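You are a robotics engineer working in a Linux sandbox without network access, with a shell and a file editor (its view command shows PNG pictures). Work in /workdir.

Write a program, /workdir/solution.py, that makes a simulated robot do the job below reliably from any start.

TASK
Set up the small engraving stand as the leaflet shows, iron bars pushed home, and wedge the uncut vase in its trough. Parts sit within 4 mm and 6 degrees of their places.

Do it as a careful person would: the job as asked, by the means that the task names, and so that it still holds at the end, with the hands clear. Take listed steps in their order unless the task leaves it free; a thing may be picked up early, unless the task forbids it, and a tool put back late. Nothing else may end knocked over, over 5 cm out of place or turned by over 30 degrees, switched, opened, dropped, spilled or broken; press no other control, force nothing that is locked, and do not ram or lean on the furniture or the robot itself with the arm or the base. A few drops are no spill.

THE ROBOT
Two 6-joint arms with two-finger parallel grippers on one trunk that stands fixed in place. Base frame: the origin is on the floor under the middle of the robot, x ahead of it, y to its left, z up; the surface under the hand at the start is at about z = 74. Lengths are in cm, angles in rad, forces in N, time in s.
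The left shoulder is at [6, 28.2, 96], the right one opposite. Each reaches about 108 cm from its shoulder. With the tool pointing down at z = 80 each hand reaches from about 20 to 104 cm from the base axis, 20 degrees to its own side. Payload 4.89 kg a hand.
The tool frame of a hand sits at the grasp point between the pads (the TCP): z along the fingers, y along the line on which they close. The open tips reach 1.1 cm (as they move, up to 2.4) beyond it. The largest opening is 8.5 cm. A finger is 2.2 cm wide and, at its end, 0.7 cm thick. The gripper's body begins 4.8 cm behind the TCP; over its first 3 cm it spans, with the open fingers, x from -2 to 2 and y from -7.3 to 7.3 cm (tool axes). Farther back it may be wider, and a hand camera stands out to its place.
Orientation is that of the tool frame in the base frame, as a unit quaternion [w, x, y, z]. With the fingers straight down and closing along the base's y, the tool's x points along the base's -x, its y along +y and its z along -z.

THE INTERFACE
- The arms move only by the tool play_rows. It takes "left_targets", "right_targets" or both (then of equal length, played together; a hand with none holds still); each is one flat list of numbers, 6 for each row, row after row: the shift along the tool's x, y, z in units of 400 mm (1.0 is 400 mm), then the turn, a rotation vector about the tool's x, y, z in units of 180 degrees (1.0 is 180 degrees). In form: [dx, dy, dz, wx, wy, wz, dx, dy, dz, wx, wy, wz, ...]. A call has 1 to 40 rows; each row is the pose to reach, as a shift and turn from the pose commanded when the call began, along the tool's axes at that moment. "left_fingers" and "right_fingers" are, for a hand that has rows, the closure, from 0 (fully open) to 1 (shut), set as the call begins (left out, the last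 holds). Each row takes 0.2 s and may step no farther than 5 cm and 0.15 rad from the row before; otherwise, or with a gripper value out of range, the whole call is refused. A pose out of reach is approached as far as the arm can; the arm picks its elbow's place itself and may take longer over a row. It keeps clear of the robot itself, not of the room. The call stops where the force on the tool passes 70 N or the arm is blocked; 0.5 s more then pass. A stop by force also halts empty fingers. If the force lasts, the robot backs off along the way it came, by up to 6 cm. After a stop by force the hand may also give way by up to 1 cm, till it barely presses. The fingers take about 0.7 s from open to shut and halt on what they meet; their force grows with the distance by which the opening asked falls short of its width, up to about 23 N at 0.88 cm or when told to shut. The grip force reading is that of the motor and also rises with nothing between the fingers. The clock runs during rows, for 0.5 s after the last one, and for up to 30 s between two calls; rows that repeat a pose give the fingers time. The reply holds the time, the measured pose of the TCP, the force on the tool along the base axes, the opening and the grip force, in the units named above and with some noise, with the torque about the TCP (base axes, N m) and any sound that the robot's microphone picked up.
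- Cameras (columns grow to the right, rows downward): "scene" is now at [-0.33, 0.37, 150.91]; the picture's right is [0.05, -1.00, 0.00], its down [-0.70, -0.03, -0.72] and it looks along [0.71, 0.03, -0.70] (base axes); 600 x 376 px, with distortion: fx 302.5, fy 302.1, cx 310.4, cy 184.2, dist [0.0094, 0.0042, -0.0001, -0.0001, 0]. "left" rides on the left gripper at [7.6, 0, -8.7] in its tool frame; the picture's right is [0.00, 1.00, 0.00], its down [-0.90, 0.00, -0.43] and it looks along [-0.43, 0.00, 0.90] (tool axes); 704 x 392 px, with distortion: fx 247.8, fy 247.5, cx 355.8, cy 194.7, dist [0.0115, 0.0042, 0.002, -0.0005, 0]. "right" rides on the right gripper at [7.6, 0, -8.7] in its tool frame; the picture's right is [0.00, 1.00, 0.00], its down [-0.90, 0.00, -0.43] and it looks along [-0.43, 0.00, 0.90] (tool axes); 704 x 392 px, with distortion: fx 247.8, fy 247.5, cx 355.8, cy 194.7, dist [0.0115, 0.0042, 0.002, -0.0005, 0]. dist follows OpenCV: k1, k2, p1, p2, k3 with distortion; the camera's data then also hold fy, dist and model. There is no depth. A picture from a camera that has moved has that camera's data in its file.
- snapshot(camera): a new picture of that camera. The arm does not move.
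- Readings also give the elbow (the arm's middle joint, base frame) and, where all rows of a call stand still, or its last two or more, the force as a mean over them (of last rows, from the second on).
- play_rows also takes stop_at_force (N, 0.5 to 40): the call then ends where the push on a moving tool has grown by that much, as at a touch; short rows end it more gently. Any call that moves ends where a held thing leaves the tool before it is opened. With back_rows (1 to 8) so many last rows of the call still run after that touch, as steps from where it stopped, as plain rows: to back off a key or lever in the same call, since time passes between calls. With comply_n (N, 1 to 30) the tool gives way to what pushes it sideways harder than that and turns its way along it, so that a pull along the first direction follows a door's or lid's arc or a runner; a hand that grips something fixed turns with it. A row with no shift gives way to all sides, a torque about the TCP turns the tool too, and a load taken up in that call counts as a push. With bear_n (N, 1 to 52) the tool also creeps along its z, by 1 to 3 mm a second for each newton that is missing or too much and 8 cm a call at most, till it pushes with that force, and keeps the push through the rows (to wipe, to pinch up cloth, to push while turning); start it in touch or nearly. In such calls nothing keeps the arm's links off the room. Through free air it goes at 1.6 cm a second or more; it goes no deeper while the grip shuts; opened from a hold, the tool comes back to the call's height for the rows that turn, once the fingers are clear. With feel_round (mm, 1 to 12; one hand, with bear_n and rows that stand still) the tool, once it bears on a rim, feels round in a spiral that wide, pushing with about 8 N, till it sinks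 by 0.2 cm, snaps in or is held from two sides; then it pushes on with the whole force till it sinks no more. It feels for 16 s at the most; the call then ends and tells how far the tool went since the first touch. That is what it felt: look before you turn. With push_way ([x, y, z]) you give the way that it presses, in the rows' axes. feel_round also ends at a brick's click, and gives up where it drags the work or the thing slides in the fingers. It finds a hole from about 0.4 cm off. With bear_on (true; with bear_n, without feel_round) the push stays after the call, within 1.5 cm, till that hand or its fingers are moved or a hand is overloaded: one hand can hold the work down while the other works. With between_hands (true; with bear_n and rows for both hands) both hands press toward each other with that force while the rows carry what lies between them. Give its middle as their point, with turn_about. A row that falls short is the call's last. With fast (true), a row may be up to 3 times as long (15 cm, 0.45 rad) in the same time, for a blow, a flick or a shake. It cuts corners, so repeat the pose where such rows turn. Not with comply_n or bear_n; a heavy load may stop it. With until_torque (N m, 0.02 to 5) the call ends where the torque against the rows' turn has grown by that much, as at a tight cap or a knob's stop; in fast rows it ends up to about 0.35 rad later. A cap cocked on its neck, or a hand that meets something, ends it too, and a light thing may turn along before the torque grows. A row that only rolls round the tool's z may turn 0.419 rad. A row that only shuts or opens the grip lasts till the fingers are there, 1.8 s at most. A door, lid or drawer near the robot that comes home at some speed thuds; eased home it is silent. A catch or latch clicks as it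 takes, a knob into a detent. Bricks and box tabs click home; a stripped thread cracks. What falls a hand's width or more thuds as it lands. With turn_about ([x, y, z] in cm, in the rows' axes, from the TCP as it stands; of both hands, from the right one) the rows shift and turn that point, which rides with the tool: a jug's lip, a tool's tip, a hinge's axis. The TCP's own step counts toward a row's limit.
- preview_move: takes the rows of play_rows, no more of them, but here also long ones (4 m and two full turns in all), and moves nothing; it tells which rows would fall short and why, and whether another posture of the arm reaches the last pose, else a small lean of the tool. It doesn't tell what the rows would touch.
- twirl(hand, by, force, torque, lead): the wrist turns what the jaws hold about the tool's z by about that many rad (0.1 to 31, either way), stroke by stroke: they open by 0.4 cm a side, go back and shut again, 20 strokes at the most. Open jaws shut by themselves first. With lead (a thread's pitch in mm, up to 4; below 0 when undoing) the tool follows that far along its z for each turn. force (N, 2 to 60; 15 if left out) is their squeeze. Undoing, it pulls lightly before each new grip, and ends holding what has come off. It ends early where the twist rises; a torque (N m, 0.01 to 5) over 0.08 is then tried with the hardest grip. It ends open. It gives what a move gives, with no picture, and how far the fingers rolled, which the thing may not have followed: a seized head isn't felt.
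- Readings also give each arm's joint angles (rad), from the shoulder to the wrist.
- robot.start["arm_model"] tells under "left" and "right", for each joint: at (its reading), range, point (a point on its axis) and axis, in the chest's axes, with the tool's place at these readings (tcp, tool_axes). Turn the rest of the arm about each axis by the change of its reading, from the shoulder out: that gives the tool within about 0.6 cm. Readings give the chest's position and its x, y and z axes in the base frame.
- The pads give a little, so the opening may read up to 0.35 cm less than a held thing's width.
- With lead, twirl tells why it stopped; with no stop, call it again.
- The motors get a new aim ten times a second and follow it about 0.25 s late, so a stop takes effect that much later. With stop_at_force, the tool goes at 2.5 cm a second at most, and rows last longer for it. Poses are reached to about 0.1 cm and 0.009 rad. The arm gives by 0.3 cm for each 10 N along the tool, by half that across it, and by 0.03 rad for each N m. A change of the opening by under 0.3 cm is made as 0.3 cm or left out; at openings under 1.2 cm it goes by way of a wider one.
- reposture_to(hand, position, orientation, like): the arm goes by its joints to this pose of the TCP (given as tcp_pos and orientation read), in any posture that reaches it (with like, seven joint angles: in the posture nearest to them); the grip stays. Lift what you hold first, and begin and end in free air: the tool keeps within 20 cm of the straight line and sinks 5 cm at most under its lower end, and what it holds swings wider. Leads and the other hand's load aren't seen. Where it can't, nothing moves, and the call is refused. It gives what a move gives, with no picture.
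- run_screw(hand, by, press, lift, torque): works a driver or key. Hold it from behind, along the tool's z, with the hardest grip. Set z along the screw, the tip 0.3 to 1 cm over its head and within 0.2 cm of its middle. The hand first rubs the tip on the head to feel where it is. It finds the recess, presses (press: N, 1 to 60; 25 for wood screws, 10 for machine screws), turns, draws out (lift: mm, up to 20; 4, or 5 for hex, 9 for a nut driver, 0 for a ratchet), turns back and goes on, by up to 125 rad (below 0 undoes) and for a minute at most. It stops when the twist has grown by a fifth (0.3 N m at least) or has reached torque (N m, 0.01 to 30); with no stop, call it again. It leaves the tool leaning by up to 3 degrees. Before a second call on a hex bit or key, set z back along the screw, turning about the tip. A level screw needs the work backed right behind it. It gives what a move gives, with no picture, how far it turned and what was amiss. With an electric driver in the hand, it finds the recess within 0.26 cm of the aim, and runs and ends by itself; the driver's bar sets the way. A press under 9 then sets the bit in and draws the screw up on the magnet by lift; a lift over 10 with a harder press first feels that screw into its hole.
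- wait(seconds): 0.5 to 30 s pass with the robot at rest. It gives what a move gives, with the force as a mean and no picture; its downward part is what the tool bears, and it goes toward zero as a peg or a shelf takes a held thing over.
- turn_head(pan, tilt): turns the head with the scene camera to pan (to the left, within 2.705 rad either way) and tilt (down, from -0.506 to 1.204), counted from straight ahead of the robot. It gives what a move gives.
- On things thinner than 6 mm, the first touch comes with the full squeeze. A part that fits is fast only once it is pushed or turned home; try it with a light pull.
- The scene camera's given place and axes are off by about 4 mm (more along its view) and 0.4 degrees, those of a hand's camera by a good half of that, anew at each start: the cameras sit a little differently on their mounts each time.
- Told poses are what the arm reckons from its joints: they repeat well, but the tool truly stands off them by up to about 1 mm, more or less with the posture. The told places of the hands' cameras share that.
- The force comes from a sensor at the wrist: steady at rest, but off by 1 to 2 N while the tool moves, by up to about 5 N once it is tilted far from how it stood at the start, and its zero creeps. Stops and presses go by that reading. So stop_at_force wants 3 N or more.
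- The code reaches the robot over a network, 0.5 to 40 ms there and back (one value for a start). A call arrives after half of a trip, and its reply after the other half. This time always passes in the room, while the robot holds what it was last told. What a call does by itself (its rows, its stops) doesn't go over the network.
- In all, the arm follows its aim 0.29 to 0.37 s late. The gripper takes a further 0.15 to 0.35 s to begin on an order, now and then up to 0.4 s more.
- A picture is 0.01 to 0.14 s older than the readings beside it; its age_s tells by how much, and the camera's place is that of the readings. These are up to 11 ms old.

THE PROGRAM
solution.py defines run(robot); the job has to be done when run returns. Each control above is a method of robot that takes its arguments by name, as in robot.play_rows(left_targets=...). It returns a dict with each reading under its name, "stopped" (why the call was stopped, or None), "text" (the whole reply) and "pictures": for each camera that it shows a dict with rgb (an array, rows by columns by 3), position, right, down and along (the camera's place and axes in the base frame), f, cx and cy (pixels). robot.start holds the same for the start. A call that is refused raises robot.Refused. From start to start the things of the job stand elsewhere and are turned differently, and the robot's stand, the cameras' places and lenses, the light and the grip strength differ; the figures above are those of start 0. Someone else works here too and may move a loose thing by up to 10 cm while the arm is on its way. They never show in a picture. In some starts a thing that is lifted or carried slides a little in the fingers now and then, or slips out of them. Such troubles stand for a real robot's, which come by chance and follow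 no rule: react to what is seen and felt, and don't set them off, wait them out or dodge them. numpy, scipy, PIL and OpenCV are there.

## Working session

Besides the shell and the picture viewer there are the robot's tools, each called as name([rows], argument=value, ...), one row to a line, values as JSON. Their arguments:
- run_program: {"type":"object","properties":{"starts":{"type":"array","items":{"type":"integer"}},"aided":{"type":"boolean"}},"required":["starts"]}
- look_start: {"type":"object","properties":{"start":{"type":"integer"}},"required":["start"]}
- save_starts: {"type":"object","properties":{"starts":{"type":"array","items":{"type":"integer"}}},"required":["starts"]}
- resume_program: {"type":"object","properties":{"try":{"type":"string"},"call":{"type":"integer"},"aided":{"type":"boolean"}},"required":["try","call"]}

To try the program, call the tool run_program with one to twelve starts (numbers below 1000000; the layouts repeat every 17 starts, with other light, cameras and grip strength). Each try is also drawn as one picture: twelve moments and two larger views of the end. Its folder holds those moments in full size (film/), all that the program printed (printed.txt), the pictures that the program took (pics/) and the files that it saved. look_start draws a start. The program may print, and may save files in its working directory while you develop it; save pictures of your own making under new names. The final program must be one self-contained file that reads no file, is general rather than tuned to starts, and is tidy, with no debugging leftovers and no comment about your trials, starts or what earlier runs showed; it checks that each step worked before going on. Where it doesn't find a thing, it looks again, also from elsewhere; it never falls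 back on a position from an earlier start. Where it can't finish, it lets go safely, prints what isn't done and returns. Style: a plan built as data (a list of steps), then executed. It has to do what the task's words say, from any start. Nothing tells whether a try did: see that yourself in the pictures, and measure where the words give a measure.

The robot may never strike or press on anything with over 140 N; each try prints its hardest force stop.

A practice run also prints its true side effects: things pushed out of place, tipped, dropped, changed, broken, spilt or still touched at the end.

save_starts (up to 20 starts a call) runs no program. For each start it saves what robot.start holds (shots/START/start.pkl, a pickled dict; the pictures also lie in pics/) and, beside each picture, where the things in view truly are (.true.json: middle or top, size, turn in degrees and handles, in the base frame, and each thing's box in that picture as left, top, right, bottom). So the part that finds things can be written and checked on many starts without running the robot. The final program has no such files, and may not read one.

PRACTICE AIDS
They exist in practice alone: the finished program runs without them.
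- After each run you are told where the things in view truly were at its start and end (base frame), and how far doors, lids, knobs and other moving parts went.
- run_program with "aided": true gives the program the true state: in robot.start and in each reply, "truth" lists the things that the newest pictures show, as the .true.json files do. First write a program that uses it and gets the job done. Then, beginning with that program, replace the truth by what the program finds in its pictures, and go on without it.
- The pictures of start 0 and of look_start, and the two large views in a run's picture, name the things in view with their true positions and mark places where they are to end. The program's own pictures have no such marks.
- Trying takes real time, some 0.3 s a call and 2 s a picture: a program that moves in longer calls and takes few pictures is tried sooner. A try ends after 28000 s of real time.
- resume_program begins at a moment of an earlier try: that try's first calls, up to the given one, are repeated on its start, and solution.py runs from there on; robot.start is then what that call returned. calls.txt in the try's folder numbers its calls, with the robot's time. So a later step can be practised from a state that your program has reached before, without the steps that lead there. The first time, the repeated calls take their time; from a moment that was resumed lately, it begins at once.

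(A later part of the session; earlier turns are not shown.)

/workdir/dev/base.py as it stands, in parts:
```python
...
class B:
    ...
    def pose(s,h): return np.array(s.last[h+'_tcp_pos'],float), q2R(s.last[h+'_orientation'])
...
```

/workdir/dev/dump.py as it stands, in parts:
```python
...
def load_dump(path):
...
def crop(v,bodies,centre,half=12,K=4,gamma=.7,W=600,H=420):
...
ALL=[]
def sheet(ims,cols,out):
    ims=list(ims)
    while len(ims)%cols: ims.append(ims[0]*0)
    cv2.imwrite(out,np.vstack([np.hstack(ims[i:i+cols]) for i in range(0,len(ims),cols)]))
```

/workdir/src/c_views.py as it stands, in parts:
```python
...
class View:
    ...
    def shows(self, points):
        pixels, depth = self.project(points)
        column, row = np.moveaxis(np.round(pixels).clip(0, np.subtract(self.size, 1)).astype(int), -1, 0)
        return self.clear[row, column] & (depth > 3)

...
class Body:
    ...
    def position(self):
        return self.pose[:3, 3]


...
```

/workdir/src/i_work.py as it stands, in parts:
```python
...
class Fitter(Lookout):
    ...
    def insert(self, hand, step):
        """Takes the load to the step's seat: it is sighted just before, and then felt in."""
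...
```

```bash
cd /workdir; cat src/i_work.py; cat dev/hooks.py dev/lg.sh dev/ed.py
```

```text
# ---------------------------------------------------------------- doing the steps

PUT_DOWN = [(0, 0, 2.5)]
HARD = 7.0
PATIENCE = 9
PROBES = [(0, 0), (0, 0), (0.25, 0), (-0.25, 0), (0, 0.25), (0, -0.25)]


class Moved(Trouble):
    """A part is not where it was."""


def unsteadiness(shape, pose):
    """A cost for laying a shape down on a small foot."""
    points = place(pose, shape.points)
    foot = np.ptp(place(inverse(pose), points[points[:, 2] < TABLE + 0.05]), axis=0)
    return 0.7 * (pose[2, 3] - TABLE) / max(np.median(foot), 1.0)


class Fitter(Lookout):
    """A rig that does the steps of a plan."""

    def __init__(self, robot, plan):
        super().__init__(robot, plan)
        self.fetched = []

    def done(self, step):
        return step.part is not None and (not step.short or self.standing_out(step) < 0.25)

    def standing_out(self, step):
        """How far a bar is from home."""
        return -(inverse(self.seat(step)) @ step.part.pose)[2, 3]

    def goal(self, step):
        """Where the step's part is let go, and the offsets along which it comes there."""
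        lead = np.array(step.lead, float) @ self.base.pose[:3, :3].T
        return moved(self.seat(step) @ turn(X, step.slant), step.short * unit(lead[-1])), lead

    def spaces_at(self, step, part):
        """What the hands will have to keep clear of when a step comes, if it is done with that part."""
        earlier = [s for s in self.plan[:self.plan.index(step)] if not s.part]
        used = [body for body in self.loose() if any(s.kind == body.kind for s in earlier)]
        built = [Body(s.kind, self.base.pose @ s.seat) for s in earlier]
        return [self.space(hand, [part] + used, built) for hand in self.hands]

    def direct_move(self, step, part):
        """The best way to take a part straight to the step's seat."""
        goal, lead = self.goal(step)
        return cheapest(best_move(space, part, goal, lead, goal_costs(space, part.kind, goal, lead))
                        for space in self.spaces_at(step, part))

    def free_places(self, part):
        """Poses in which a part could be laid on the table, away from everything and from the finished stand."""
        stand = [Body(step.kind, self.base.pose @ step.seat) for step in self.plan]
        solid = solid_of([body for body in self.bodies if body is not part] + stand)
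        spots = place(self.base.pose, grid(np.arange(-15, 16, 2.0), np.arange(-52, 53, 2.0), [1.0]).reshape(-1, 3))
        room = np.minimum(solid.distance(spots, 8), 0.5 * solid.distance(spots + 10 * Z, 16))
        merit = room - 0.03 * np.linalg.norm(spots - part.position, axis=1) - 0.05 * np.maximum(spots[:, 0] - 65, 0)
        turns = np.concatenate([turn(Z, np.arange(0, 360, 30)) @ upright(rest) for rest in part.shape.rests])
        turns = moved(turns, (TABLE - place(turns, part.shape.points)[..., 2].min(1))[:, None] * Z)
        for _ in range(6):
            spot = spots[merit.argmax()]
            merit = np.where(np.linalg.norm(spots - spot, axis=1) < 10, -np.inf, merit)
            poses = moved(turns, spot * (1, 1, 0))
            points = place(poses, part.shape.points)
            on_table = place(inverse(self.base.pose), points)[..., 0].min(1) > -20
            yield poses[on_table & (solid.distance(points).min(1) > 1.5)]

    def move_by_table(self, step, part):
        """The best way to lay a part on the table now so that it can be taken to the step's seat from there."""
        best, (goal, lead) = Move(), self.goal(step)
        later = [(space, goal_costs(space, part.kind, goal, lead)) for space in self.spaces_at(step, part)]
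        for tries, places in enumerate(self.free_places(part)):
            for pose in places:
                onward = cheapest(best_move(space, Body(part.kind, pose), goal, lead, costs, 40) for space, costs in later)
                for space in [self.space(hand, [part]) for hand in self.hands if onward.cost + 2 < best.cost]:
                    move = best_move(space, part, pose, PUT_DOWN, goal_costs(space, part.kind, pose, PUT_DOWN), 80)
                    move.cost += onward.cost + unsteadiness(part.shape, pose)
                    best = cheapest([best, move])
            if best.hand and tries:
                break
        return best

    def foresee(self, step):
        """A move that fetches out a part that the stand would be in the way of later, if there is such a part."""
        for later in {s.kind: s for s in self.plan[self.plan.index(step):] if s.kind != step.kind}.values():
            for part in self.loose(later.kind):
                cost = 0 if part in self.fetched else self.direct_move(later, part).cost
                if cost > HARD:
                    move = self.move_by_table(later, part)
                    if move.cost < min(cost + 2, 2 * HARD):
                        self.fetched.append(part)
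                        return move
        return Move()

    def take(self, move):
        """Looks at a part from just above it, grips it and checks the grip."""
        hand, part = move.hand, move.part
        hand.attempt = part.pose @ move.twin @ move.grip
        self.park(self.other(hand))
        self.travel(hand, hand.attempt @ shift(z=-BACK_OFF), move.opening)
        views, before = [self.look(hand.camera)], part.pose
        basis = freedom(0.25, 0.03, 0.3, 10 / part.shape.radius)
        snap(part, basis, views, self.bodies)
        adjust({part: basis}, views, self.bodies)
        LOG("   hover", part.kind, "moved %.2f" % gap_between(part.shape, part.pose, before))  #D
        DUMP("hover", self, views)  #D
        if not shown(part, views, self.bodies) or gap_between(part.shape, part.pose, before) > 0.8:
            self.bodies.remove(part)
            raise Moved(f"the {part.kind} is not where it was")
        tool = part.pose @ move.twin @ move.grip
        self.glide(hand, tool @ shift(z=-BACK_OFF + 1))
        touched = self.feel(hand, [tool @ shift(z=-1), tool], 5, 0.45)
        if touched and apart(hand.pose, tool)[0] > 0.4:
            self.glide(hand, tool @ shift(z=-BACK_OFF))
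            raise Moved(f"the fingers met something on their way to the {part.kind}")
        self.glide(hand, tool @ shift(z=-0.25) if touched else tool)
        self.fingers(hand, 0)
        LOG("   gripped gap %.2f of %.2f" % (hand.gap, move.width), difference(hand.pose, tool)[:3], hand.force, touched)  #D
        if abs(hand.gap - move.width) > 0.45:
            self.fingers(hand, move.opening)
            self.glide(hand, tool @ shift(z=-BACK_OFF))
            raise Moved(f"the fingers did not close on the {part.kind}")
        hand.load, hand.width, part.state = part, hand.gap, "held"
        hand.grip = inverse(part.pose @ move.twin) @ hand.pose
        part.pose = part.pose @ move.twin

    def watch(self, hand):
        """Brings the other hand's camera to where it sees this hand's load from the side, and gives the cameras that see it."""
        other, part = self.other(hand), hand.load
        screens = Solid(np.r_[solid_of([body for body in self.bodies if body is not part]).corners, hand.gripper()])
        def worth(directions):
            return (1 + np.abs(directions @ hand.pose[:3, 1])) / 2 * (1 - 0.5 * directions[:, 2] ** 2)
        vantages = self.space(other).vantages(place(part.pose, part.shape.template[0][:40]), screens, worth)
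        watching = self.visit(other, (pose for _, pose in itertools.islice(vantages, 0, 40, 4)))
        LOG("   watch", watching, (other.pose @ other.camera_place)[:3, 3] - part.position)  #D
        return [hand.camera] + [other.camera] * watching

    def sight(self, hand, cameras, supports):
        """Measures how the load lies in the fingers, and where the parts are that it is to go on."""
        part, views = hand.load, [self.look(camera) for camera in cameras]
        DUMP("sight", self, views)  #D
        expected, freedoms = part.pose, {self.base: freedom(0.01, 0.01, 0.01, 0.01)}
        for step in supports:
            step.part.pose = self.base.pose @ step.seat
            freedoms[step.part] = freedom(0.08, 0.03, 0.15, 4 / step.part.shape.radius)
        adjust(freedoms, views, self.bodies, slack=0.07)
        for slide in (1, 2.5, 5):
            axes, pads = hand.pose[:3, :3], (hand.pose @ shift(z=tip_reach(hand.gap) - 1.2))[:3, 3]
            turns = axes * np.radians([0.7, 3 * slide, 0.7])
            basis = np.block([[axes * (0.25 * slide, 0.08, 0.25 * slide), np.cross(turns.T, expected[:3, 3] - pads).T],
                              [np.zeros((3, 3)), turns]])
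            part.pose = expected
            snap(part, basis, views, self.bodies)
            adjust({**freedoms, part: basis}, views, self.bodies, slack=0.07)
            LOG("   sight", slide, difference(part.pose, expected)[:3], np.degrees(difference(part.pose, expected)[3:]).round(1), [ERR(s.part) for s in supports])  #D
            if shown(part, views, self.bodies):
                hand.grip = inverse(part.pose) @ hand.pose
                return
        part.pose = expected
        raise Trouble(f"the {part.kind} is not to be seen in the fingers")

    def insert(self, hand, step):
        """Takes the load to the step's seat: it is sighted just before, and then felt in."""
        part, lead = hand.load, self.goal(step)[1]
        way = unit(-lead[-1])
        sideways = np.array([self.base.pose[:3, 1], np.cross(way, self.base.pose[:3, 1])])
        def goal():
            return self.goal(step)[0]
        step.begun, hand.attempt = True, goal() @ hand.grip
        self.travel(hand, moved(goal(), lead[0]) @ hand.grip)
        LOG("   carried", hand.force)  #D
        cameras = self.watch(hand)
        for probe in PROBES:
            for _ in range(3):
                self.sight(hand, cameras, [self.steps[name] for name in step.on])
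                error = gap_between(part.shape, part.pose, moved(goal(), lead[0]))
                self.glide(hand, moved(goal(), lead[0] + probe @ sideways) @ hand.grip, 0.5, stop_at_force=10)
                if error < 0.6:
                    break
            path = [moved(goal(), offset + probe @ sideways) @ hand.grip for offset in [*lead, (0 if step.short else 0.4) * way]]
            self.feel(hand, path[1:], 9)
            LOG("   insert", step.name, probe, "left %.2f" % ((goal()[:3, 3] - part.position) @ way), hand.force)  #D
            if (goal()[:3, 3] - part.position) @ way < 0.35:
                return cameras, goal()
            for pose in path[-2::-1]:
                if (part.position - (pose @ inverse(hand.grip))[:3, 3]) @ way > 0:
                    self.glide(hand, pose, 0.5)
        raise Trouble(f"the {step.name} does not go in")

    def let_go(self, hand, pose, state):
        part, hand.load = hand.load, None
        part.pose, part.state = pose, state
        self.fingers(hand, hand.width + 1)
        self.glide(hand, hand.pose @ shift(z=-BACK_OFF))
        return part

    def put_down(self, hand, pose):
        """Lays the load on the table, and looks where it has come to rest."""
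        self.travel(hand, moved(pose, PUT_DOWN[0]) @ hand.grip)
        cameras = self.watch(hand)
        self.sight(hand, cameras, [])
        self.glide(hand, moved(pose, PUT_DOWN[0]) @ hand.grip, 0.5, stop_at_force=10)
        self.feel(hand, [moved(pose, -0.8 * Z) @ hand.grip], 4)
        part = self.let_go(hand, hand.load.pose, "loose")
        views = [self.look(camera) for camera in cameras]
        refine(part, views, self.bodies)
        if not shown(part, views, self.bodies):
            self.bodies.remove(part)
            raise Moved(f"the {part.kind} did not stay as it was laid down")

    def fit(self, step):
        """Fetches a part for the step, by way of the table if it has to be gripped anew, and seats it."""
        for hand in self.hands:
            self.park(hand)
        parts, aside = self.loose(step.kind), self.foresee(step)
        if not parts:
            raise Moved(f"no {step.kind} is to be seen")
        goal = self.goal(step)[0]
        covering = [part for part in self.loose() if solid_of([part]).distance(place(goal, SHAPES[step.kind].points)).min() < 0.3]
        move = cheapest(self.direct_move(step, part) for part in parts if covering in ([], [part]))
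        if not aside.hand and not move.hand:
            aside = cheapest(self.move_by_table([s for s in self.plan if s.kind == part.kind and not s.part][0], part)
                             for part in covering or parts)
        if aside.hand:
            LOG(step.name, "by table", aside.part.kind, DESCRIBE(aside))  #D
            self.take(aside)
            return self.put_down(aside.hand, aside.goal)
        if not move.hand:
            raise Trouble(f"no grip on the {step.kind} suits")
        LOG(step.name, DESCRIBE(move))  #D
        self.take(move)
        cameras, pose = self.insert(move.hand, step)
        step.part = self.let_go(move.hand, pose, "seated")
        views = [self.look(camera) for camera in cameras]
        DUMP("seated", self, views)  #D
        if not self.in_place(step, views):
            raise Moved(f"the {step.name} did not stay in its place")

    def push_home(self, step):
        """Pushes the end of a bar with the back of the shut fingers until its collar meets the cheek."""
        seat = self.seat(step)
        way, choices = seat[:3, 2], []
        end, travel = place(step.part.pose, step.part.shape.ends)[0], self.standing_out(step)
        turns = make_pose(self.base.pose[:3, :3]) @ turn(X, [0, 20, -20])[:, None] @ turn(Z, [90, -90]) @ POINTING_DOWN
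        tools = moved(turns.reshape(-1, 4, 4), end - 1.35 * way) @ shift(z=1.5 - tip_reach(0))
        for hand in self.hands:
            space = self.space(hand, [step.part])
            costs = space.awkwardness(tools) + tightness(space.clearance(moved(tools, travel * way), 0))
            choices += [(cost, hand, tool) for cost, tool in zip(costs, tools)]
        _, hand, tool = min(choices, key=lambda choice: choice[0])
        self.park(self.other(hand))
        self.travel(hand, moved(tool, -1.5 * way), 0)
        for beyond in (0.4, 0.7):
            felt = self.feel(hand, [moved(tool, (travel + beyond) * way)], 6)
            LOG("   push", step.name, felt, "pushed %.2f of %.2f" % ((hand.pose[:3, 3] - tool[:3, 3]) @ way, travel), hand.force)  #D
            self.glide(hand, moved(hand.pose, -0.8 * way), 0.1)
            self.glide(hand, moved(hand.pose, -1.5 * way), 0.5)
            views = [self.look(hand.camera)]
            DUMP("pushed", self, views)  #D
            if not self.in_place(step, views):
                break
            if self.done(step):
                return
        hand.attempt = tool
        raise Trouble(f"the {step.name} did not go home")

    def set_aside(self, hand):
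        """Lowers the load at some free place on the table until it touches, and lets go."""
        part, space = hand.load, self.space(hand)
        for height in (0.3, 1, 3, 7):
            for poses in self.free_places(part):
                tools = moved((poses[:, None] @ part.shape.twins).reshape(-1, 4, 4), height * Z) @ hand.grip
                costs = space.putting(tools, np.full(len(tools), hand.width), PUT_DOWN)
                tools = tools[np.argsort(costs)[:min(5, np.isfinite(costs).sum())]]
                if self.visit(hand, moved(tools, part.shape.radius * Z)):
                    self.feel(hand, [moved(hand.pose, -(part.shape.radius + height + 1) * Z)], 4, 0.4)
                    return self.let_go(hand, part.pose, "loose")
        raise Trouble(f"there is no place to lay the {part.kind}")

    def free_hands(self):
        """Lays aside whatever is held, and takes both hands to their rests."""
        for hand in sorted(self.hands, key=lambda hand: hand.load is not None):
            if hand.load:
                self.set_aside(hand)
            self.park(hand)

    def note(self, trouble):
        """Reports some trouble, and keeps in mind the tool pose that was being tried unless a part merely slipped."""
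        print(f"Trouble: {trouble}")
        LOG("TROUBLE", repr(trouble), TRACE(trouble))  #D
        for hand in self.hands:
            if hand.attempt is not None and not isinstance(trouble, Dropped):
                hand.failures.append(hand.attempt)
            hand.attempt = None

    def work(self):
        """Does the next thing that the plan asks for, and tells whether a last look shows it all done."""
        step = next((step for step in self.plan if not self.done(step)), None)
        if step is None:
            self.survey()
            return all(map(self.done, self.plan))
        if step.part:
            self.push_home(step)
        else:
            self.fit(step)
        for hand in self.hands:
            hand.attempt = None
        return False


def run(robot):
    plan = make_plan()
    fitter = Fitter(robot, plan)
    HOOK(fitter)  #D
    unsure, furthest, patience = True, 0, PATIENCE
    while patience > 0:
        try:
            if unsure:
                fitter.free_hands()
                fitter.survey()
                unsure = False
            if fitter.work():
                print("The stand is set up and the vase is wedged in its trough.")
                return
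            patience -= 0.5
        except Exception as trouble:
            fitter.note(trouble)
            unsure, patience = True, patience - 1
        if sum(map(fitter.done, plan)) > furthest:
            furthest, patience = furthest + 1, PATIENCE
    with contextlib.suppress(Trouble):
        fitter.free_hands()
    print("Not done:", ", ".join(step.name for step in plan if not fitter.done(step)) or "the last check")
import pickle as _pk, time as _time, os as _os
np.set_printoptions(suppress=True, precision=2, linewidth=200)
_S={'rig':None,'n':0,'t0':_time.time(),'truth':[], 'log':None}
_SHORT={'stand leg':'leg','cross bearer':'bearer','trough plank':'plank','iron bar':'bar','cleat':'cleat','uncut vase':'vase','wedge':'wedge'}
def LOG(*a):
    if _S['log'] is None: _S['log']=open('log.txt','w')
    r=getattr(_S['rig'],'reply',None) or {}
    print('[%d %.0f|%.0f]'%(_S['n'],r.get('time',0),_time.process_time()),*a,file=_S['log'],flush=True)
def VLOG(*a): LOG('      v',*a)
def HOOK(rig):
    _S['rig']=rig; look=rig.look
    def l(c):
        v=look(c); _S['n']+=1
        for t in rig.truth or []:
            k=_SHORT.get(t['name']); c=np.array(t['centre'],float)
            if k: _S['truth']=[u for u in _S['truth'] if u[0]!=k or (u[2]>_S['n']-16 and np.linalg.norm(u[1]-c)>1e-6)]+[(k,c,_S['n'])]
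        return v
    rig.look=l
def ERR(b):
    c=[t for t in _S['truth'] if t[0]==b.kind]
    if not c: return ''
    t=min(c,key=lambda t:np.linalg.norm(t[1]-b.position)+0.05*(_S['n']-t[2]))
    return 'err'+str(np.round(b.position-t[1],2))
def DESCRIBE(m):
    t=m.part.pose@m.twin@m.grip; g=m.goal@m.grip; a=lambda t:round(float(np.degrees(np.arccos(-t[2,2].clip(-1,1)))))
    return '%s cost %.1f from %s tilt %d -> %d w %.1f open %.1f at %s'%(m.hand.name,m.cost,m.part.position.round(1),a(t),a(g),m.width,m.opening,(m.grip@shift(z=tip_reach(m.width)))[:3,3].round(1))
def DUMP(tag,rig,views):
    D=dict(tag=tag,bodies=[(b.kind,b.pose,b.state) for b in rig.bodies],truth=rig.truth,hands=[(h.name,h.pose,h.gap,h.grip,h.load and rig.bodies.index(h.load)) for h in rig.hands],
      views=[dict(name=v.camera.name,mount=v.camera.mount,white=v.camera.white,told=v.told,lens=v.lens,png=cv2.imencode('.png',v.rgb)[1],framed=np.packbits(v.framed),hulls=[h.astype(np.float32) for h in v.robot_hulls]) for v in views])
    _pk.dump(D,open('d%03d_%s.pkl'%(_S['n'],tag),'wb'))
def TRACE(e):
    import traceback
    return '' if isinstance(e,Trouble) else ''.join(traceback.format_exception(e))
#!/bin/bash
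# compact log
grep -v '       v ' /workdir/runs/$1/log.txt | sed 's/np.float64//g; s/  */ /g; s/\[ /[/g; s/ \]/]/g; s/-0\. /0 /g; s/0\. /0 /g; s/-0\.\]/0]/g' | cut -c1-${2:-200}
def sub(path, old, new, count=1):
    path='/workdir/src/'+path+'.py'
    s=open(path).read(); assert s.count(old)>=1, (path, old[:60]); open(path,'w').write(s.replace(old,new,count))
def between(path, a, b, new):
    path='/workdir/src/'+path+'.py'
    s=open(path).read(); i=s.index(a); j=s.index(b,i) if b else len(s); open(path,'w').write(s[:i]+new+s[j:])
```

```bash
cd /workdir; dev/lg.sh 015_start47 170 | grep -v "shown\|gripped\|hover\|watch\|carried" | tail -90
```

```text
[175 1380|341] in place left bar [0.11 0.1 0.08] [-0.2 0.4 -0.5]
[175 1380|342] in place plank [0.06 0.05 0.09] [0 -0.3 0.1]
[175 1380|344] in place right bar [0.08 0.01 0.09] [0.2 0.4 -0.3]
[175 1380|344] survey 15 base [66.52 4.89 73.94] [('vase', 'err[-0.13 -0.18 -0.1]'), ('wedge', 'err[0.05 0 0.]'), ('cleat', 'err[-0.01 -0.18 0.]')]
[175 1380|373] cleat left cost 1.8 from [85.1 -2.2 77.3] tilt 10 -> 10 w 4.8 open 6.8 at [-0.3 0 0.3]
[178 1436|373] sight 1 [0.12 -0.04 0.07] [0.3 0.1 0.1] ['err[-0.04 -0.09 -0.04]']
[178 1442|373] insert cleat (0, 0) left 0.10 [-0.2 0.3 0.9 -0.04 0.02 0.01]
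[180 1446|373] in place cleat [0.03 0.06 0.01] [-0.7 0.4 -0.2]
[180 1456|394] vase right cost 2.2 from [62.4 -34.7 77.8] tilt 1 -> 3 w 5.0 open 7.0 at [0 -1.8 -2.2]
[183 1499|394] sight 1 [0.02 -0.1 0.23] [0.8 0.2 0.2] ['err[0.14 -0.03 -0.05]']
[183 1507|394] insert vase (0, 0) left 2.38 [-0.3 0.1 -3.3 0 -0.07 0.01]
[185 1510|394] sight 1 [0.03 -0.04 -0.02] [0.1 0 0.2] ['err[0.13 -0.05 -0.05]']
[185 1518|394] insert vase (0, 0) left 2.28 [0.4 1. -3.5 -0.12 0.04 0.01]
[187 1522|394] sight 1 [-0.02 -0.02 0.01] [0 0.1 0] ['err[0.13 -0.05 -0.05]']
[187 1530|394] insert vase (0.25, 0) left 2.35 [0.3 0.8 -3. -0.09 0.02 -0.01]
[189 1533|395] sight 1 [0 0.01 0] [0 -0.1 0] ['err[0.13 -0.05 -0.05]']
[189 1542|395] insert vase (-0.25, 0) left 2.35 [-0.3 0.6 -3.6 -0.05 -0.07 0.02]
[191 1545|395] sight 1 [0 0.01 0.01] [0.1 0 -0.1] ['err[0.13 -0.04 -0.06]']
[191 1554|395] insert vase (0, 0.25) left 2.17 [0.9 0.4 -3. -0.01 0.09 -0.01]
[193 1557|395] sight 1 [-0.02 -0.01 0] [0 0.1 0.] ['err[0.13 -0.04 -0.05]']
[193 1565|395] insert vase (0, -0.25) left 2.63 [-0.7 -0.3 -2.7 0.08 -0.12 0.01]
[193 1568|395] TROUBLE Trouble('the vase does not go in') 
[208 1654|397] in place cleat [-0.04 0.16 0.05] [0.1 -0.5 0.8]
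[208 1654|398] in place right bar [-1.53 0.03 0.07] [0.2 0.5 -0.6]
[208 1654|399] in place left bar [-0.01 0 0.07] [0.1 0.1 -0.2]
[208 1654|399] survey 15 base [66.52 4.9 73.94] [('vase', 'err[0.01 -0.04 0.1]'), ('wedge', 'err[0.01 -0.01 0.]')]
[208 1666|399] push right bar False pushed 1.87 of 1.53 [-3. -0.2 0.8 -0.05 -0.12 -0.01]
[209 1670|400] in place right bar [-6.92 -0.06 0.02] [0.2 -0.1 -0.4]
[209 1670|400] TROUBLE Trouble('the right bar did not go home') 
[224 1735|410] in place cleat [-0.06 0.21 0.03] [-0.6 0 1.]
[224 1735|411] in place left bar [0.01 0.03 0.06] [0.1 0.5 -0.2]
[224 1735|412] in place right bar [0.04 0.02 0.04] [-0.1 0.5 -0.4]
[224 1735|413] survey 15 base [66.53 4.9 73.95] [('vase', 'err[0.02 -0.05 0.2]'), ('wedge', 'err[0.02 0.01 0.]')]
[224 1735|448] vase left cost 5.9 from [51.4 -21.1 86.2] tilt 60 -> 32 w 5.0 open 7.0 at [0 -0.9 -1.7]
[225 1779|448] stopped left stopped in row 5 (left hand): the held thing left the tool; the commanded pose is now the measured one [50.88 -19.9 97.45] [0.7 0 -2.6 0.02 0.
[225 1779|448] DROP vase [-15.13 -25.61 20.64] gap 3.94 5.15 stopped in row 5 (left hand): the held thing left the tool; the commanded pose is now the measured one
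[225 1779|448] TROUBLE Dropped('the vase slipped out of the fingers') 
[240 1845|455] in place cleat [-0.06 0.19 0.04] [-1.1 0.2 0.5]
[240 1845|457] in place right bar [0.04 0.01 0.1] [0 0.3 -0.4]
[240 1845|458] in place left bar [0.02 0.04 0.09] [-0.1 0.3 -0.2]
[240 1845|458] survey 15 base [66.52 4.9 73.95] [('wedge', 'err[0.05 0.01 0.]'), ('vase', 'err[-0.05 -0.07 -0.01]')]
[240 1845|489] vase left cost 5.5 from [49.3 -14.8 86.] tilt 60 -> 32 w 5.0 open 7.0 at [0 -0.9 -1.7]
[243 1900|490] sight 1 [-0.09 0.04 0.01] [0.1 0.1 0.] ['err[-0.06 -0.04 -0.07]']
[243 1912|490] insert vase (0, 0) left 0.30 [0.4 -0.1 -2.1 0.07 0.13 -0.08]
[245 1916|490] in place vase [0.06 -0.91 0.28] [0.6 -0.3 0.8]
[245 1916|490] TROUBLE Moved('the vase did not stay in its place') 
[260 1983|498] in place cleat [-0.01 -0.4 0.36] [3. 0 -0.5]
[260 1983|500] in place right bar [-0.59 -0.09 0.07] [-0.2 0.9 0.7]
[260 1983|501] in place left bar [-0.54 0 0.] [-0.1 0.2 0.1]
[260 1983|502] in place plank [0.21 -0.27 0.34] [1.9 1.3 -0.7]
[260 1983|502] in place left bearer [-0.31 -0.11 1.53] [4.4 3.4 0.5]
[260 1983|503] in place front left leg [-0.11 -0.09 0.11] [1.4 -0.3 -1.6]
[260 1983|504] in place rear left leg [-0.26 0.09 0.13] [0 -2.2 0.8]
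[260 1983|512] in place left bearer [-0.31 -0.12 1.53] [4.3 3.3 0.5]
[260 1983|513] survey 15 base [66.52 4.9 73.95] [('wedge', 'err[0 0 0.]'), ('vase', 'err[-0.06 -0.02 0.16]'), ('cleat', 'err[0.03 0.01 -1.61]'), ('plank', 'err[0.34 -0.08
[260 1983|571] left bearer by table bearer left cost 13.8 from [66.2 13.3 89.] tilt 57 -> 30 w 3.2 open 5.2 at [0 -4.1 0.2]
[262 2032|572] sight 1 [0.06 0.05 0.01] [-0.1 -0.1 0.2] []
[262 2032|572] sight 2.5 [-0.62 -0.92 0.91] [-2.7 1.1 -0.1] []
[262 2032|572] sight 5 [-0.16 -0.04 1.62] [10.3 -5.4 -0.4] []
[262 2032|572] TROUBLE Trouble('the bearer is not to be seen in the fingers') 
[277 2112|604] in place right bar [-1.16 0.01 -0.01] [0 -0.1 0.]
[277 2112|604] in place right bearer [-0.05 -0.01 0.28] [0.7 -0.5 -0.3]
[277 2112|605] in place front right leg [-0.03 -0.01 0.03] [-0.2 -0.2 -0.7]
[277 2112|605] in place front left leg [-0.07 0.03 0.01] [0 0 0.1]
[277 2112|606] in place rear right leg [-0.26 0.25 -0.68] [-0.5 1.2 -0.2]
[277 2112|606] in place rear left leg [-0.04 0.09 0.04] [-0.2 0.1 -0.2]
[277 2112|626] survey 15 base [66.53 4.89 73.97] [('wedge', 'err[0.03 0.01 0.]'), ('plank', 'err[0.08 0.05 -0.03]'), ('vase', 'err[-0.05 -0.1 0.]'), ('bearer', 'err[0.09 
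[277 2112|636] rear right leg by table bearer left cost 10.5 from [70.1 41.5 79.8] tilt 35 -> 50 w 3.2 open 5.2 at [0 -0.3 -1.6]
[280 2170|637] sight 1 [-0.01 0.19 -0.14] [3.4 5. 0.3] []
[280 2170|637] sight 2.5 [-0.14 0 -0.16] [3.2 5.2 0.1] []
[280 2170|637] sight 5 [-0.06 0.14 -0.14] [3.3 5.2 -0.2] []
[280 2170|637] TROUBLE Trouble('the bearer is not to be seen in the fingers') 
[280 2181|637] stopped left stopped in row 15 (left hand): the held thing left the tool; the commanded pose is now the measured one [50.2 -19.38 98.3] [1. 0.3 0 -0.01 0.1
[280 2181|637] DROP bearer [-14.56 -25.74 21.19] gap 0.0 3.2 stopped in row 15 (left hand): the held thing left the tool; the commanded pose is now the measured one
[280 2181|637] TROUBLE Dropped('the bearer slipped out of the fingers') 
[295 2247|669] in place front right leg [-0.04 -0.04 0.04] [0 0 0.8]
[295 2247|669] in place front left leg [-0.09 0.01 0.03] [0.1 0.1 -0.1]
[295 2247|670] in place rear left leg [-0.05 0.08 0.05] [0 0.3 -0.3]
[295 2247|670] survey 15 base [66.53 4.9 73.99] [('wedge', 'err[0.03 -0.01 0.]'), ('vase', 'err[-0.04 -0.1 0.]'), ('cleat', 'err[0.14 0.02 0.]'), ('leg', 'err[0.01 -0.03 
[295 2247|681] rear right leg by table bearer right cost 10.2 from [52.9 -25.5 78.8] tilt 25 -> 50 w 3.2 open 5.2 at [0 -0.3 -1.6]
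[296 2298|681] TROUBLE Trouble('the right hand did not get where it was sent') 
[296 2300|682] TROUBLE Trouble('the right hand did not get where it was sent') 
[311 2382|711] in place front right leg [-0.05 -0.04 0.04] [0 0 1.4]
[311 2382|712] in place front left leg [-0.09 0.02 0.] [0 0 -0.4]
[311 2382|712] in place rear left leg [-0.05 0.09 0.04] [0 0.1 -0.3]
[311 2382|713] in place left bearer [0.1 0.07 0.12] [0.6 0 0.4]
[311 2382|713] survey 15 base [66.54 4.89 73.99] [('wedge', 'err[0.01 -0.02 0.]'), ('vase', 'err[-0.04 -0.1 0.02]'), ('cleat', 'err[0.13 0.03 0.]'), ('leg', 'err[0.02 -0.
[311 2382|721] rear right leg by table bearer right cost 9.0 from [61.4 -49.8 78.4] tilt 48 -> 30 w 3.2 open 5.2 at [0 -0.3 -1.5]
[314 2439|721] sight 1 [-0.12 -0.01 0.49] [-0.1 -0.7 0.4] []
[316 2449|722] TROUBLE Moved('the bearer did not stay as it was laid down') 
```

```bash
cd /workdir; dev/lg.sh 015_start47 220 | sed -n '/^\[243 1900/,/^\[262 2032/p' | head -40; ls runs/015_start47 | tr '\n' ' ' | cut -c1-1500; cat dev/dump.py
```

```text
[243 1900|490] sight 1 [-0.09 0.04 0.01] [0.1 0.1 0.] ['err[-0.06 -0.04 -0.07]']
[243 1900|490] shown vase 0.69 0.28 err[-0.09 -0.04 0.06]
[243 1912|490] insert vase (0, 0) left 0.30 [0.4 -0.1 -2.1 0.07 0.13 -0.08]
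[245 1916|490] in place vase [0.06 -0.91 0.28] [0.6 -0.3 0.8]
[245 1916|490] shown vase 0.66 0.21 err[-0.1 0.1 -0.59]
[245 1916|490] TROUBLE Moved('the vase did not stay in its place') 
[260 1983|492] shown wedge 0.82 0.51 err[0 0 0.]
[260 1983|493] shown vase 0.66 0.19 err[-0.17 0 -0.35]
[260 1983|498] in place cleat [-0.01 -0.4 0.36] [3. 0 -0.5]
[260 1983|499] shown cleat 0.77 0.20 err[0.03 0.01 -1.61]
[260 1983|500] in place right bar [-0.59 -0.09 0.07] [-0.2 0.9 0.7]
[260 1983|500] shown bar 0.61 0.27 err[-0.01 0.12 -0.28]
[260 1983|501] in place left bar [-0.54 0 0.] [-0.1 0.2 0.1]
[260 1983|501] shown bar 0.33 0.11 err[-0.07 0.19 -1.75]
[260 1983|502] in place plank [0.21 -0.27 0.34] [1.9 1.3 -0.7]
[260 1983|502] shown plank 0.79 0.26 err[0.34 -0.08 -0.61]
[260 1983|502] in place left bearer [-0.31 -0.11 1.53] [4.4 3.4 0.5]
[260 1983|503] shown bearer 0.85 0.38 err[0.03 -0.01 -0.01]
[260 1983|503] in place front left leg [-0.11 -0.09 0.11] [1.4 -0.3 -1.6]
[260 1983|503] shown leg 0.78 0.31 err[-0.07 -0.07 0.07]
[260 1983|504] in place rear left leg [-0.26 0.09 0.13] [0 -2.2 0.8]
[260 1983|504] shown leg 0.80 0.31 err[-0.02 -0.02 -0.02]
[260 1983|512] in place left bearer [-0.31 -0.12 1.53] [4.3 3.3 0.5]
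[260 1983|513] shown bearer 0.85 0.38 err[0.03 -0.01 -0.02]
[260 1983|513] survey 15 base [66.52 4.9 73.95] [('wedge', 'err[0 0 0.]'), ('vase', 'err[-0.06 -0.02 0.16]'), ('cleat', 'err[0.03 0.01 -1.61]'), ('plank', 'err[0.34 -0.08 -0.61]'), ('bearer', 'err[0.03 -0.01 -0.01]')]
[260 1983|571] left bearer by table bearer left cost 13.8 from [66.2 13.3 89.] tilt 57 -> 30 w 3.2 open 5.2 at [0 -4.1 0.2]
[261 2016|572] hover bearer moved 0.16
[261 2016|572] shown bearer 0.68 0.51 err[0.16 0.04 -0.04]
[261 2024|572] gripped gap 3.20 of 3.20 [0 0.08 -0.01] [-1.1 1.7 0.5 -0.11 0 -0.22] False
[261 2032|572] watch False [-53.05 -94.98 40.04]
[262 2032|572] sight 1 [0.06 0.05 0.01] [-0.1 -0.1 0.2] []
calls.txt d016_survey.pkl d017_hover.pkl d019_sight.pkl d021_seated.pkl d022_hover.pkl d024_sight.pkl d026_seated.pkl d027_hover.pkl d042_survey.pkl d043_hover.pkl d045_sight.pkl d047_seated.pkl d048_hover.pkl d050_sight.pkl d052_seated.pkl d053_hover.pkl d055_sight.pkl d057_seated.pkl d058_hover.pkl d060_sight.pkl d062_seated.pkl d063_hover.pkl d065_sight.pkl d067_sight.pkl d069_seated.pkl d070_hover.pkl d072_sight.pkl d087_survey.pkl d088_hover.pkl d090_sight.pkl d092_sight.pkl d094_sight.pkl d096_sight.pkl d098_sight.pkl d100_sight.pkl d102_seated.pkl d103_pushed.pkl d104_pushed.pkl d119_survey.pkl d120_hover.pkl d122_sight.pkl d137_survey.pkl d138_hover.pkl d153_survey.pkl d154_hover.pkl d156_sight.pkl d158_seated.pkl d159_pushed.pkl d160_pushed.pkl d175_survey.pkl d176_hover.pkl d178_sight.pkl d180_seated.pkl d181_hover.pkl d183_sight.pkl d185_sight.pkl d187_sight.pkl d189_sight.pkl d191_sight.pkl d193_sight.pkl d208_survey.pkl d209_pushed.pkl d224_survey.pkl d225_hover.pkl d240_survey.pkl d241_hover.pkl d243_sight.pkl d245_seated.pkl d260_survey.pkl d261_hover.pkl d262_sight.pkl d277_survey.pkl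 d278_hover.pkl d280_sight.pkl d295_survey.pkl d296_hover.pkl d311_survey.pkl d312_hover.pkl d314_sight.pkl film film.png log.txt pics printed.txt solution.py 
# load dumps written by hooks.py
import sys,pickle;sys.path.insert(0,'/workdir/dev')
from lib import *
def load_dump(path):
    D=pickle.load(open(path,'rb')); cams={}; V=[]
    for d in D['views']:
        c=cams.setdefault(d['name'],Camera(d['name'])); c.mount,c.white=d['mount'],d['white']
        v=View.__new__(View); v.camera,v.robot_hulls,v.slip,v.told,v.lens=c,[h.astype(float) for h in d['hulls']],np.eye(4),d['told'],d['lens']
        v.rgb=cv2.imdecode(d['png'],1); v.size=v.rgb.shape[1::-1]
        v.framed=np.unpackbits(d['framed'])[:v.size[0]*v.size[1]].reshape(v.size[::-1])>0; v.refresh(); V.append(v)
    B=[Body(*b) for b in D['bodies']]
    return D,V,B
def crop(v,bodies,centre,half=12,K=4,gamma=.7,W=600,H=420):
    u,d=v.project(np.array(centre,float)[None]); r=half*v.lens[0,0]/d[0]; K=W/(2*r)
    M=np.array([[K,0,W/2-K*u[0,0]],[0,K,H/2-K*u[0,1]]])
    im=cv2.warpAffine((255*(v.rgb[:,:,::-1]/255.)**gamma).astype(np.uint8),M,(W,H),flags=cv2.INTER_CUBIC)
    for b in bodies:
        p,t,a,c=b.shape.outline(place(inverse(b.pose),v.eye[None])[0]); p=place(b.pose,p)
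        p=p[v.shows(p)]
        others=solid_of([o for o in ALL if o is not b]); p=p[~others.hides(p+.5*unit(v.eye-p),v.eye)] if len(p) else p
        for x in (v.project(p)[0]@M[:,:2].T+M[:,2]).clip(-9,9999): cv2.circle(im,np.round(x).astype(int).tolist(),1,(0,255,255) if b.state!='held' else (255,0,255),-1)
    return im
ALL=[]
def sheet(ims,cols,out):
    ims=list(ims)
    while len(ims)%cols: ims.append(ims[0]*0)
    cv2.imwrite(out,np.vstack([np.hstack(ims[i:i+cols]) for i in range(0,len(ims),cols)]))
```

```bash
cd /workdir; cat > /tmp/v1.py <<'E'
import sys;sys.path.insert(0,'/workdir/dev')
import dump;from dump import *
ims=[]
for f in ['d243_sight','d245_seated']:
    D,V,B=load_dump(f'/workdir/runs/015_start47/{f}.pkl'); dump.ALL[:]=B
    C=B[0].position
    for v in V: ims.append(crop(v,[],C+(0,0,17),20,W=700,H=460))
    print([(t['name'],np.round(np.array(t['centre'])-C,2)) for t in D['truth'] if t['centre'][2]>84])
sheet(ims,2,'/tmp/a.png')
E
OMP_NUM_THREADS=1 python /tmp/v1.py
```

```text
[('cross bearer', array([-0.02,  8.6 , 13.55])), ('cross bearer', array([-0.02, -8.4 , 13.55])), ('trough plank', array([-0.02,  0.  , 15.35])), ('iron bar', array([-2.02,  8.6 , 14.85])), ('iron bar', array([-2.02, -8.4 , 14.85])), ('cleat', array([-0.02, 13.7 , 18.95])), ('uncut vase', array([ 0.08, -0.6 , 26.95])), ('leaflet', array([32.98, -1.8 , 13.35]))]
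[('cross bearer', array([-0.32,  8.4 , 15.05])), ('cross bearer', array([-0.02, -8.6 , 13.65])), ('trough plank', array([-0.12, -0.2 , 16.25])), ('iron bar', array([-2.52,  8.3 , 16.55])), ('iron bar', array([-2.62, -8.7 , 15.15])), ('cleat', array([-0.12, 13.  , 20.85])), ('uncut vase', array([ 0.08, -0.9 , 20.45])), ('leaflet', array([32.98, -1.8 , 13.35]))]
```

View /tmp/a.png

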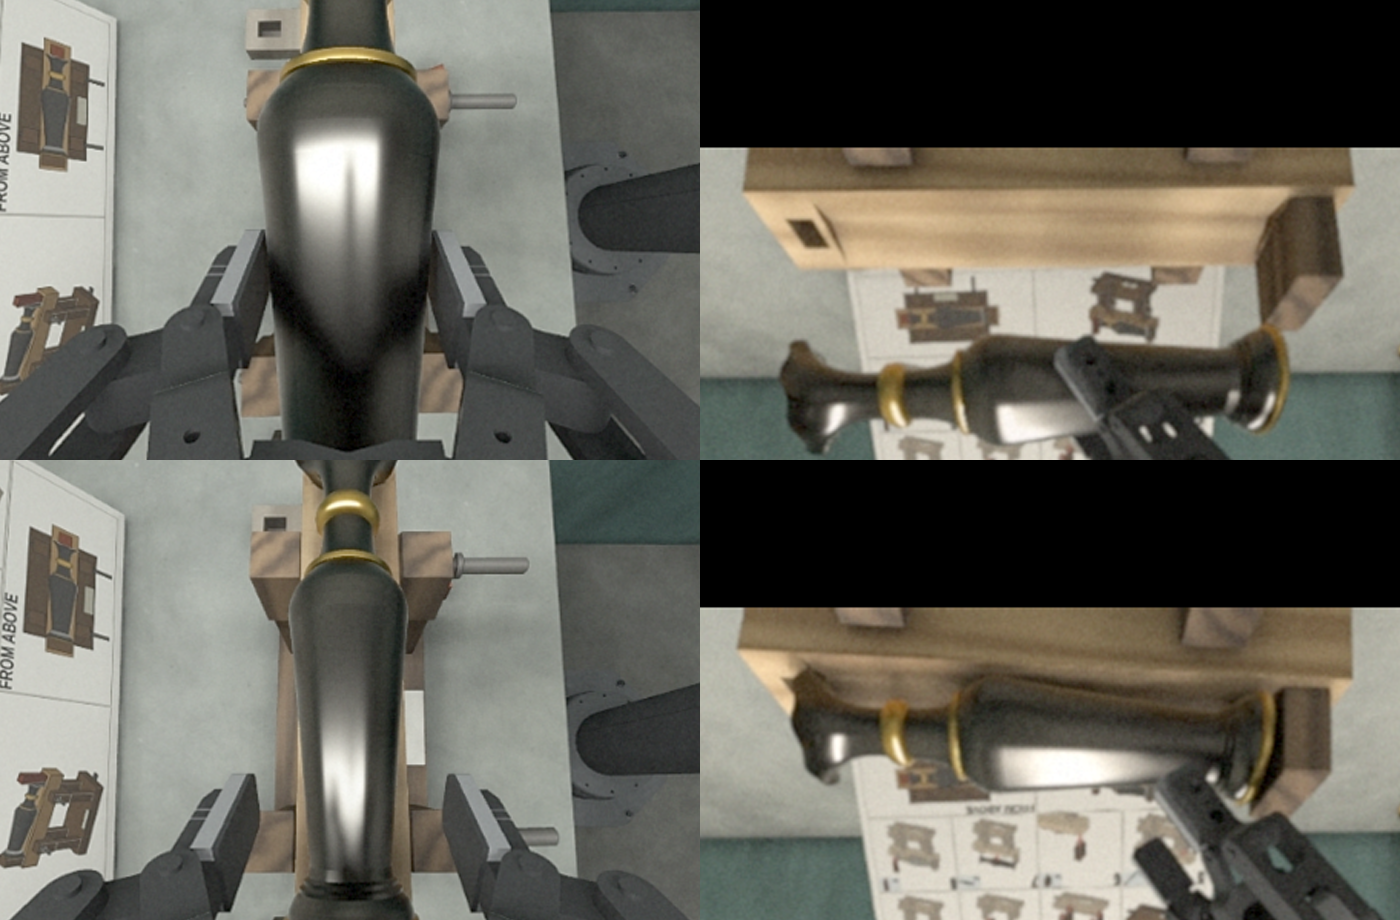

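```bash
cd /workdir; grep -n " 19[01][0-9]\.\| 189[0-9]\." runs/015_start47/calls.txt | cut -c1-260 | head -20; head -3 runs/015_start47/calls.txt | cut -c1-200
```

```text
699:699 1896.2 s play_rows
700:700 1900.0 s play_rows
701:701 1900.0 s snapshot
702:702 1900.0 s snapshot
703:703 1901.4 s play_rows
704:704 1910.0 s play_rows
705:705 1912.2 s play_rows
706:706 1913.8 s play_rows
707:707 1916.3 s play_rows
708:708 1916.3 s snapshot
709:709 1916.3 s snapshot
1 2.9 s play_rows
2 5.6 s play_rows
3 5.6 s snapshot
```

```bash
cd /workdir; for s in 41; do dev/lg.sh 015_start$s 190 | grep -v "shown\|gripped\|hover\|carried" | grep -n "wedge\|TROUBLE\|watch" | tail -22; done
```

```text
56:[79 653|93] watch True [3.2 -18.82 9.01]
63:[85 720|96] watch True [-3.4 18.69 9.41]
68:[90 761|97] watch True [-23.99 0.95 10.82]
81:[102 828|99] TROUBLE Trouble('the vase does not go in') 
85:[117 917|106] survey 15 base [61.51 0.02 73.96] [('vase', 'err[-0.02 0.06 0.18]'), ('wedge', 'err[-0.05 -0.22 0.]')]
89:[119 964|107] watch True [-22.3 9.04 11.01]
102:[131 1042|109] TROUBLE Trouble('the vase does not go in') 
106:[146 1132|115] survey 15 base [61.51 0.02 73.96] [('vase', 'err[0.11 0.09 -0.05]'), ('wedge', 'err[-0.05 -0.2 0.]')]
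108:[147 1165|116] watch True [-23.77 0.84 11.01]
112:[151 1190|117] wedge right cost 5.1 from [64.4 -52.3 75.4] tilt 40 -> 50 w 2.8 open 4.8 at [-0.4 0 3.4]
113:[152 1223|118] watch True [-14.37 -12.5 9.64]
115:[154 1231|118] insert wedge (0, 0) left -0.12 [1.3 -4.8 3.1 0.71 0.09 -0.13]
116:[156 1235|118] in place wedge [-0.03 -0.07 0] [-0.1 0.5 -1.]
117:[156 1242|119] TROUBLE Trouble('there is no clear way for the left hand') 
118:[156 1246|119] TROUBLE Trouble('there is no clear way for the left hand') 
119:[156 1250|119] TROUBLE Trouble('there is no clear way for the left hand') 
120:[156 1253|120] TROUBLE Trouble('there is no clear way for the left hand') 
121:[156 1257|120] TROUBLE Trouble('there is no clear way for the left hand') 
122:[156 1260|120] TROUBLE Trouble('there is no clear way for the left hand') 
123:[156 1264|120] TROUBLE Trouble('there is no clear way for the left hand') 
124:[156 1267|120] TROUBLE Trouble('there is no clear way for the left hand') 
125:[156 1271|120] TROUBLE Trouble('there is no clear way for the left hand') 
```

```bash
cd /workdir; for s in 42 45; do echo == $s; dev/lg.sh 015_start$s 170 | grep "TROUBLE\|DROP\|cost" | tail -16 | awk '!seen[substr($0,index($0,"]"))]++'; ls runs/015_start$s | grep survey | tail -2; done; for s in 34 37; do echo == $s; dev/lg.sh 015_start$s 170 | grep -B4 "TROUBLE.*\(where it was\|clear way\|did not close\)" | head -16; done
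```

```text
== 42
[52 377|69] left bearer right cost 2.0 from [58.8 -7.6 76.7] tilt 0 -> 0 w 3.2 open 5.2 at [0 0 -1.8]
[57 421|72] right bearer right cost 2.0 from [59.4 -26.5 76.7] tilt 0 -> 0 w 3.2 open 5.2 at [0 0 -1.8]
[62 463|74] plank right cost 1.4 from [71.9 -39. 76.1] tilt 10 -> 10 w 5.6 open 7.6 at [0.3 0 -1.1]
[67 508|77] left bar left cost 3.1 from [62.8 21.6 76.1] tilt 0 -> 0 w 1.0 open 3.0 at [0 -1. -2.3]
[73 572|79] right bar right cost 5.0 from [65. 11.4 74.7] tilt 1 -> 0 w 1.0 open 3.0 at [0 -0.5 -2.3]
[79 640|82] cleat right cost 2.3 from [76.6 -25.8 77.3] tilt 30 -> 30 w 2.4 open 4.4 at [0 0.2 1.3]
[80 657|82] DROP cleat [7.95 -19.03 18.86] gap 0.0 2.4 stopped in row 9 (right hand): the held thing left the tool; the commanded pose is now the measured one
[80 657|82] TROUBLE Dropped('the cleat slipped out of the fingers') 
[95 721|135] TROUBLE Trouble('no grip on the cleat suits') 
d185_survey.pkl
d200_survey.pkl
== 45
[56 417|104] DROP leg [-7.42 31.67 20.14] gap 0.0 2.82 stopped in row 8 (left hand): the held thing left the tool; the commanded pose is now the measured one
[56 417|104] TROUBLE Dropped('the leg slipped out of the fingers') 
[71 474|129] front right leg left cost 1.2 from [59. 26.6 80.1] tilt 0 -> 0 w 2.8 open 4.8 at [0 0 0.5]
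[76 540|144] left bearer left cost 2.0 from [79.7 18.4 76.7] tilt 0 -> 0 w 3.2 open 5.2 at [0 0 -1.8]
[83 595|157] right bearer right cost 2.0 from [49.4 -0.1 76.7] tilt 0 -> 0 w 3.2 open 5.2 at [0 0 -1.8]
[88 648|171] plank right cost 1.6 from [69.5 -33.5 76.1] tilt 0 -> 0 w 5.6 open 7.6 at [0 0 -0.3]
[93 703|174] left bar left cost 4.7 from [67.6 39.9 74.7] tilt 2 -> 0 w 1.0 open 3.0 at [0 -0.5 -2.3]
[99 768|192] TROUBLE Trouble('no grip on the bar suits') 
[144 998|251] TROUBLE Moved('no bar is to be seen') 
d204_survey.pkl
d219_survey.pkl
== 34
[47 415|80] shown bearer 0.81 0.50 err[0.02 0.01 0.]
[47 423|82] right bearer right cost 2.0 from [64.2 -10.6 76.7] tilt 0 -> 0 w 3.2 open 5.2 at [0 0 -1.8]
[48 430|82] hover bearer moved 0.01
[48 430|82] shown bearer 0.00 0.00 err[0.03 0.02 0]
[48 430|82] TROUBLE Moved('the bearer is not where it was') 
--
[155 1182|128] push right bar False pushed 0.64 of 0.25 [-2.2 0.2 0.4 -0.08 0.05 0.]
[156 1187|129] in place right bar [-0.04 0.03 -0.04] [0 -0.1 -0.6]
[156 1187|129] shown bar 0.65 0.44 err[-0.16 0.1 -0.08]
[156 1192|129] vase right cost 4.9 from [67.8 -46.6 86.2] tilt 70 -> 17 w 5.0 open 7.0 at [0 -0.9 -2.5]
[156 1192|129] TROUBLE Trouble('there is no clear way for the right hand') 
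== 37
[129 909|137] right bar left cost 6.2 from [67.2 27.8 74.5] tilt 1 -> 0 w 1.0 open 3.0 at [0 -0.5 -2.3]
[130 919|137] hover bar moved 0.19
[130 919|137] shown bar 0.91 0.44 err[0.04 0.03 -0.13]
[130 926|137] gripped gap 0.00 of 1.00 [-0.06 0.04 0] [0.6 -0.6 0.8 0.07 0.1 0.01] False
[130 931|137] TROUBLE Moved('the fingers did not close on the bar') 
```

```bash
cd /workdir; dev/lg.sh 015_start45 200 | sed -n '/^\[99 768/,$p' | grep -v shown | grep "survey\|TROU" | head -8;  dev/lg.sh 015_start45 200 | grep "^\[16 " | tail -2 | cut -c1-200; cat > /tmp/v1.py <<'E'
import sys;sys.path.insert(0,'/workdir/dev')
import dump;from dump import *
ims=[]
for f,kind in [('015_start42/d095_survey','cleat'),('015_start45/d016_survey','bar'),('015_start45/d114_survey','bar'),('015_start37/d130_hover','bar')]:
    D,V,B=load_dump(f'/workdir/runs/{f}.pkl'); dump.ALL[:]=B
    C=B[0].position
    L=[b for b in B if b.kind==kind and b.state=='loose']
    print(f,[(np.round(b.position-C,1),np.round(b.pose[:3,2],2)) for b in L])
    b=min(L,key=lambda b:b.position[1])
    V=sorted([v for v in V if v.shows(b.position[None])[0]],key=lambda v:np.linalg.norm(v.eye-b.position))
    for v in (V*2)[:2]: ims.append(crop(v,[b],b.position,14,W=480,H=330))
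sheet(ims,4,'/tmp/a.png')
E
OMP_NUM_THREADS=1 python /tmp/v1.py
```

```text
[99 768|192] TROUBLE Trouble('no grip on the bar suits') 
[114 844|199] survey 15 base [66.44 -5.06 73.95] [('vase', 'err[-0.07 -0.1 -0.12]'), ('wedge', 'err[-0.06 -0.08 0.]'), ('cleat', 'err[-0.07 -0.06 0.]'), ('bar', 'err[31.66 20.36 -14.32]')]
[114 844|213] TROUBLE Trouble('no grip on the bar suits') 
[129 924|218] survey 15 base [66.44 -5.06 73.96] [('vase', 'err[-0.1 -0.15 -0.15]'), ('wedge', 'err[-0.05 -0.08 0.]'), ('cleat', 'err[-0.09 -0.04 0.]'), ('bar', 'err[31.64 20.38 -14.24]')]
[129 924|233] TROUBLE Trouble('no grip on the bar suits') 
[144 998|249] survey 15 base [66.45 -5.06 73.96] [('vase', 'err[-0.05 -0.13 -0.15]'), ('wedge', 'err[-0.07 -0.04 0.]'), ('cleat', 'err[-0.07 -0.03 0.]')]
[144 998|251] TROUBLE Moved('no bar is to be seen') 
[159 1074|257] survey 15 base [66.45 -5.06 73.96] [('vase', 'err[-0.08 -0.11 -0.14]'), ('wedge', 'err[-0.06 -0.07 0.]'), ('cleat', 'err[-0.06 -0.04 0.]'), ('bar', 'err[31.78 20.37 -14.28]')]
[16 65|29] survey 15 base [66.44 -5.06 73.98] [('plank', 'err[-0.01 -0.14 0.02]'), ('vase', 'err[-0.09 -0.11 -0.06]'), ('wedge', 'err[-0.04 -0.1 0.01]'), ('bearer', 'err[-0.11 -0.02 0.01]'), ('bearer'
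[16 65|35] rear left leg by table bar right cost 10.5 from [56.1 -4.5 74.6] tilt 1 -> 1 w 1.0 open 3.0 at [0 -0.5 -2.3]
015_start42/d095_survey [(array([  5.7, -15. ,   2.4]), array([-0.99,  0.07, -0.07]))]
015_start45/d016_survey [(array([-10.3,   0.5,   0.6]), array([ 0.07, -1.  , -0.02])), (array([ 1.1, 44.9,  0.7]), array([ 0.68,  0.73, -0.03]))]
015_start45/d114_survey [(array([29.7, 28.8,  0.5]), array([ 1.  ,  0.08, -0.02]))]
015_start37/d130_hover [(array([-4.1, 42.8,  0.6]), array([ 0.73, -0.68, -0.02]))]
```

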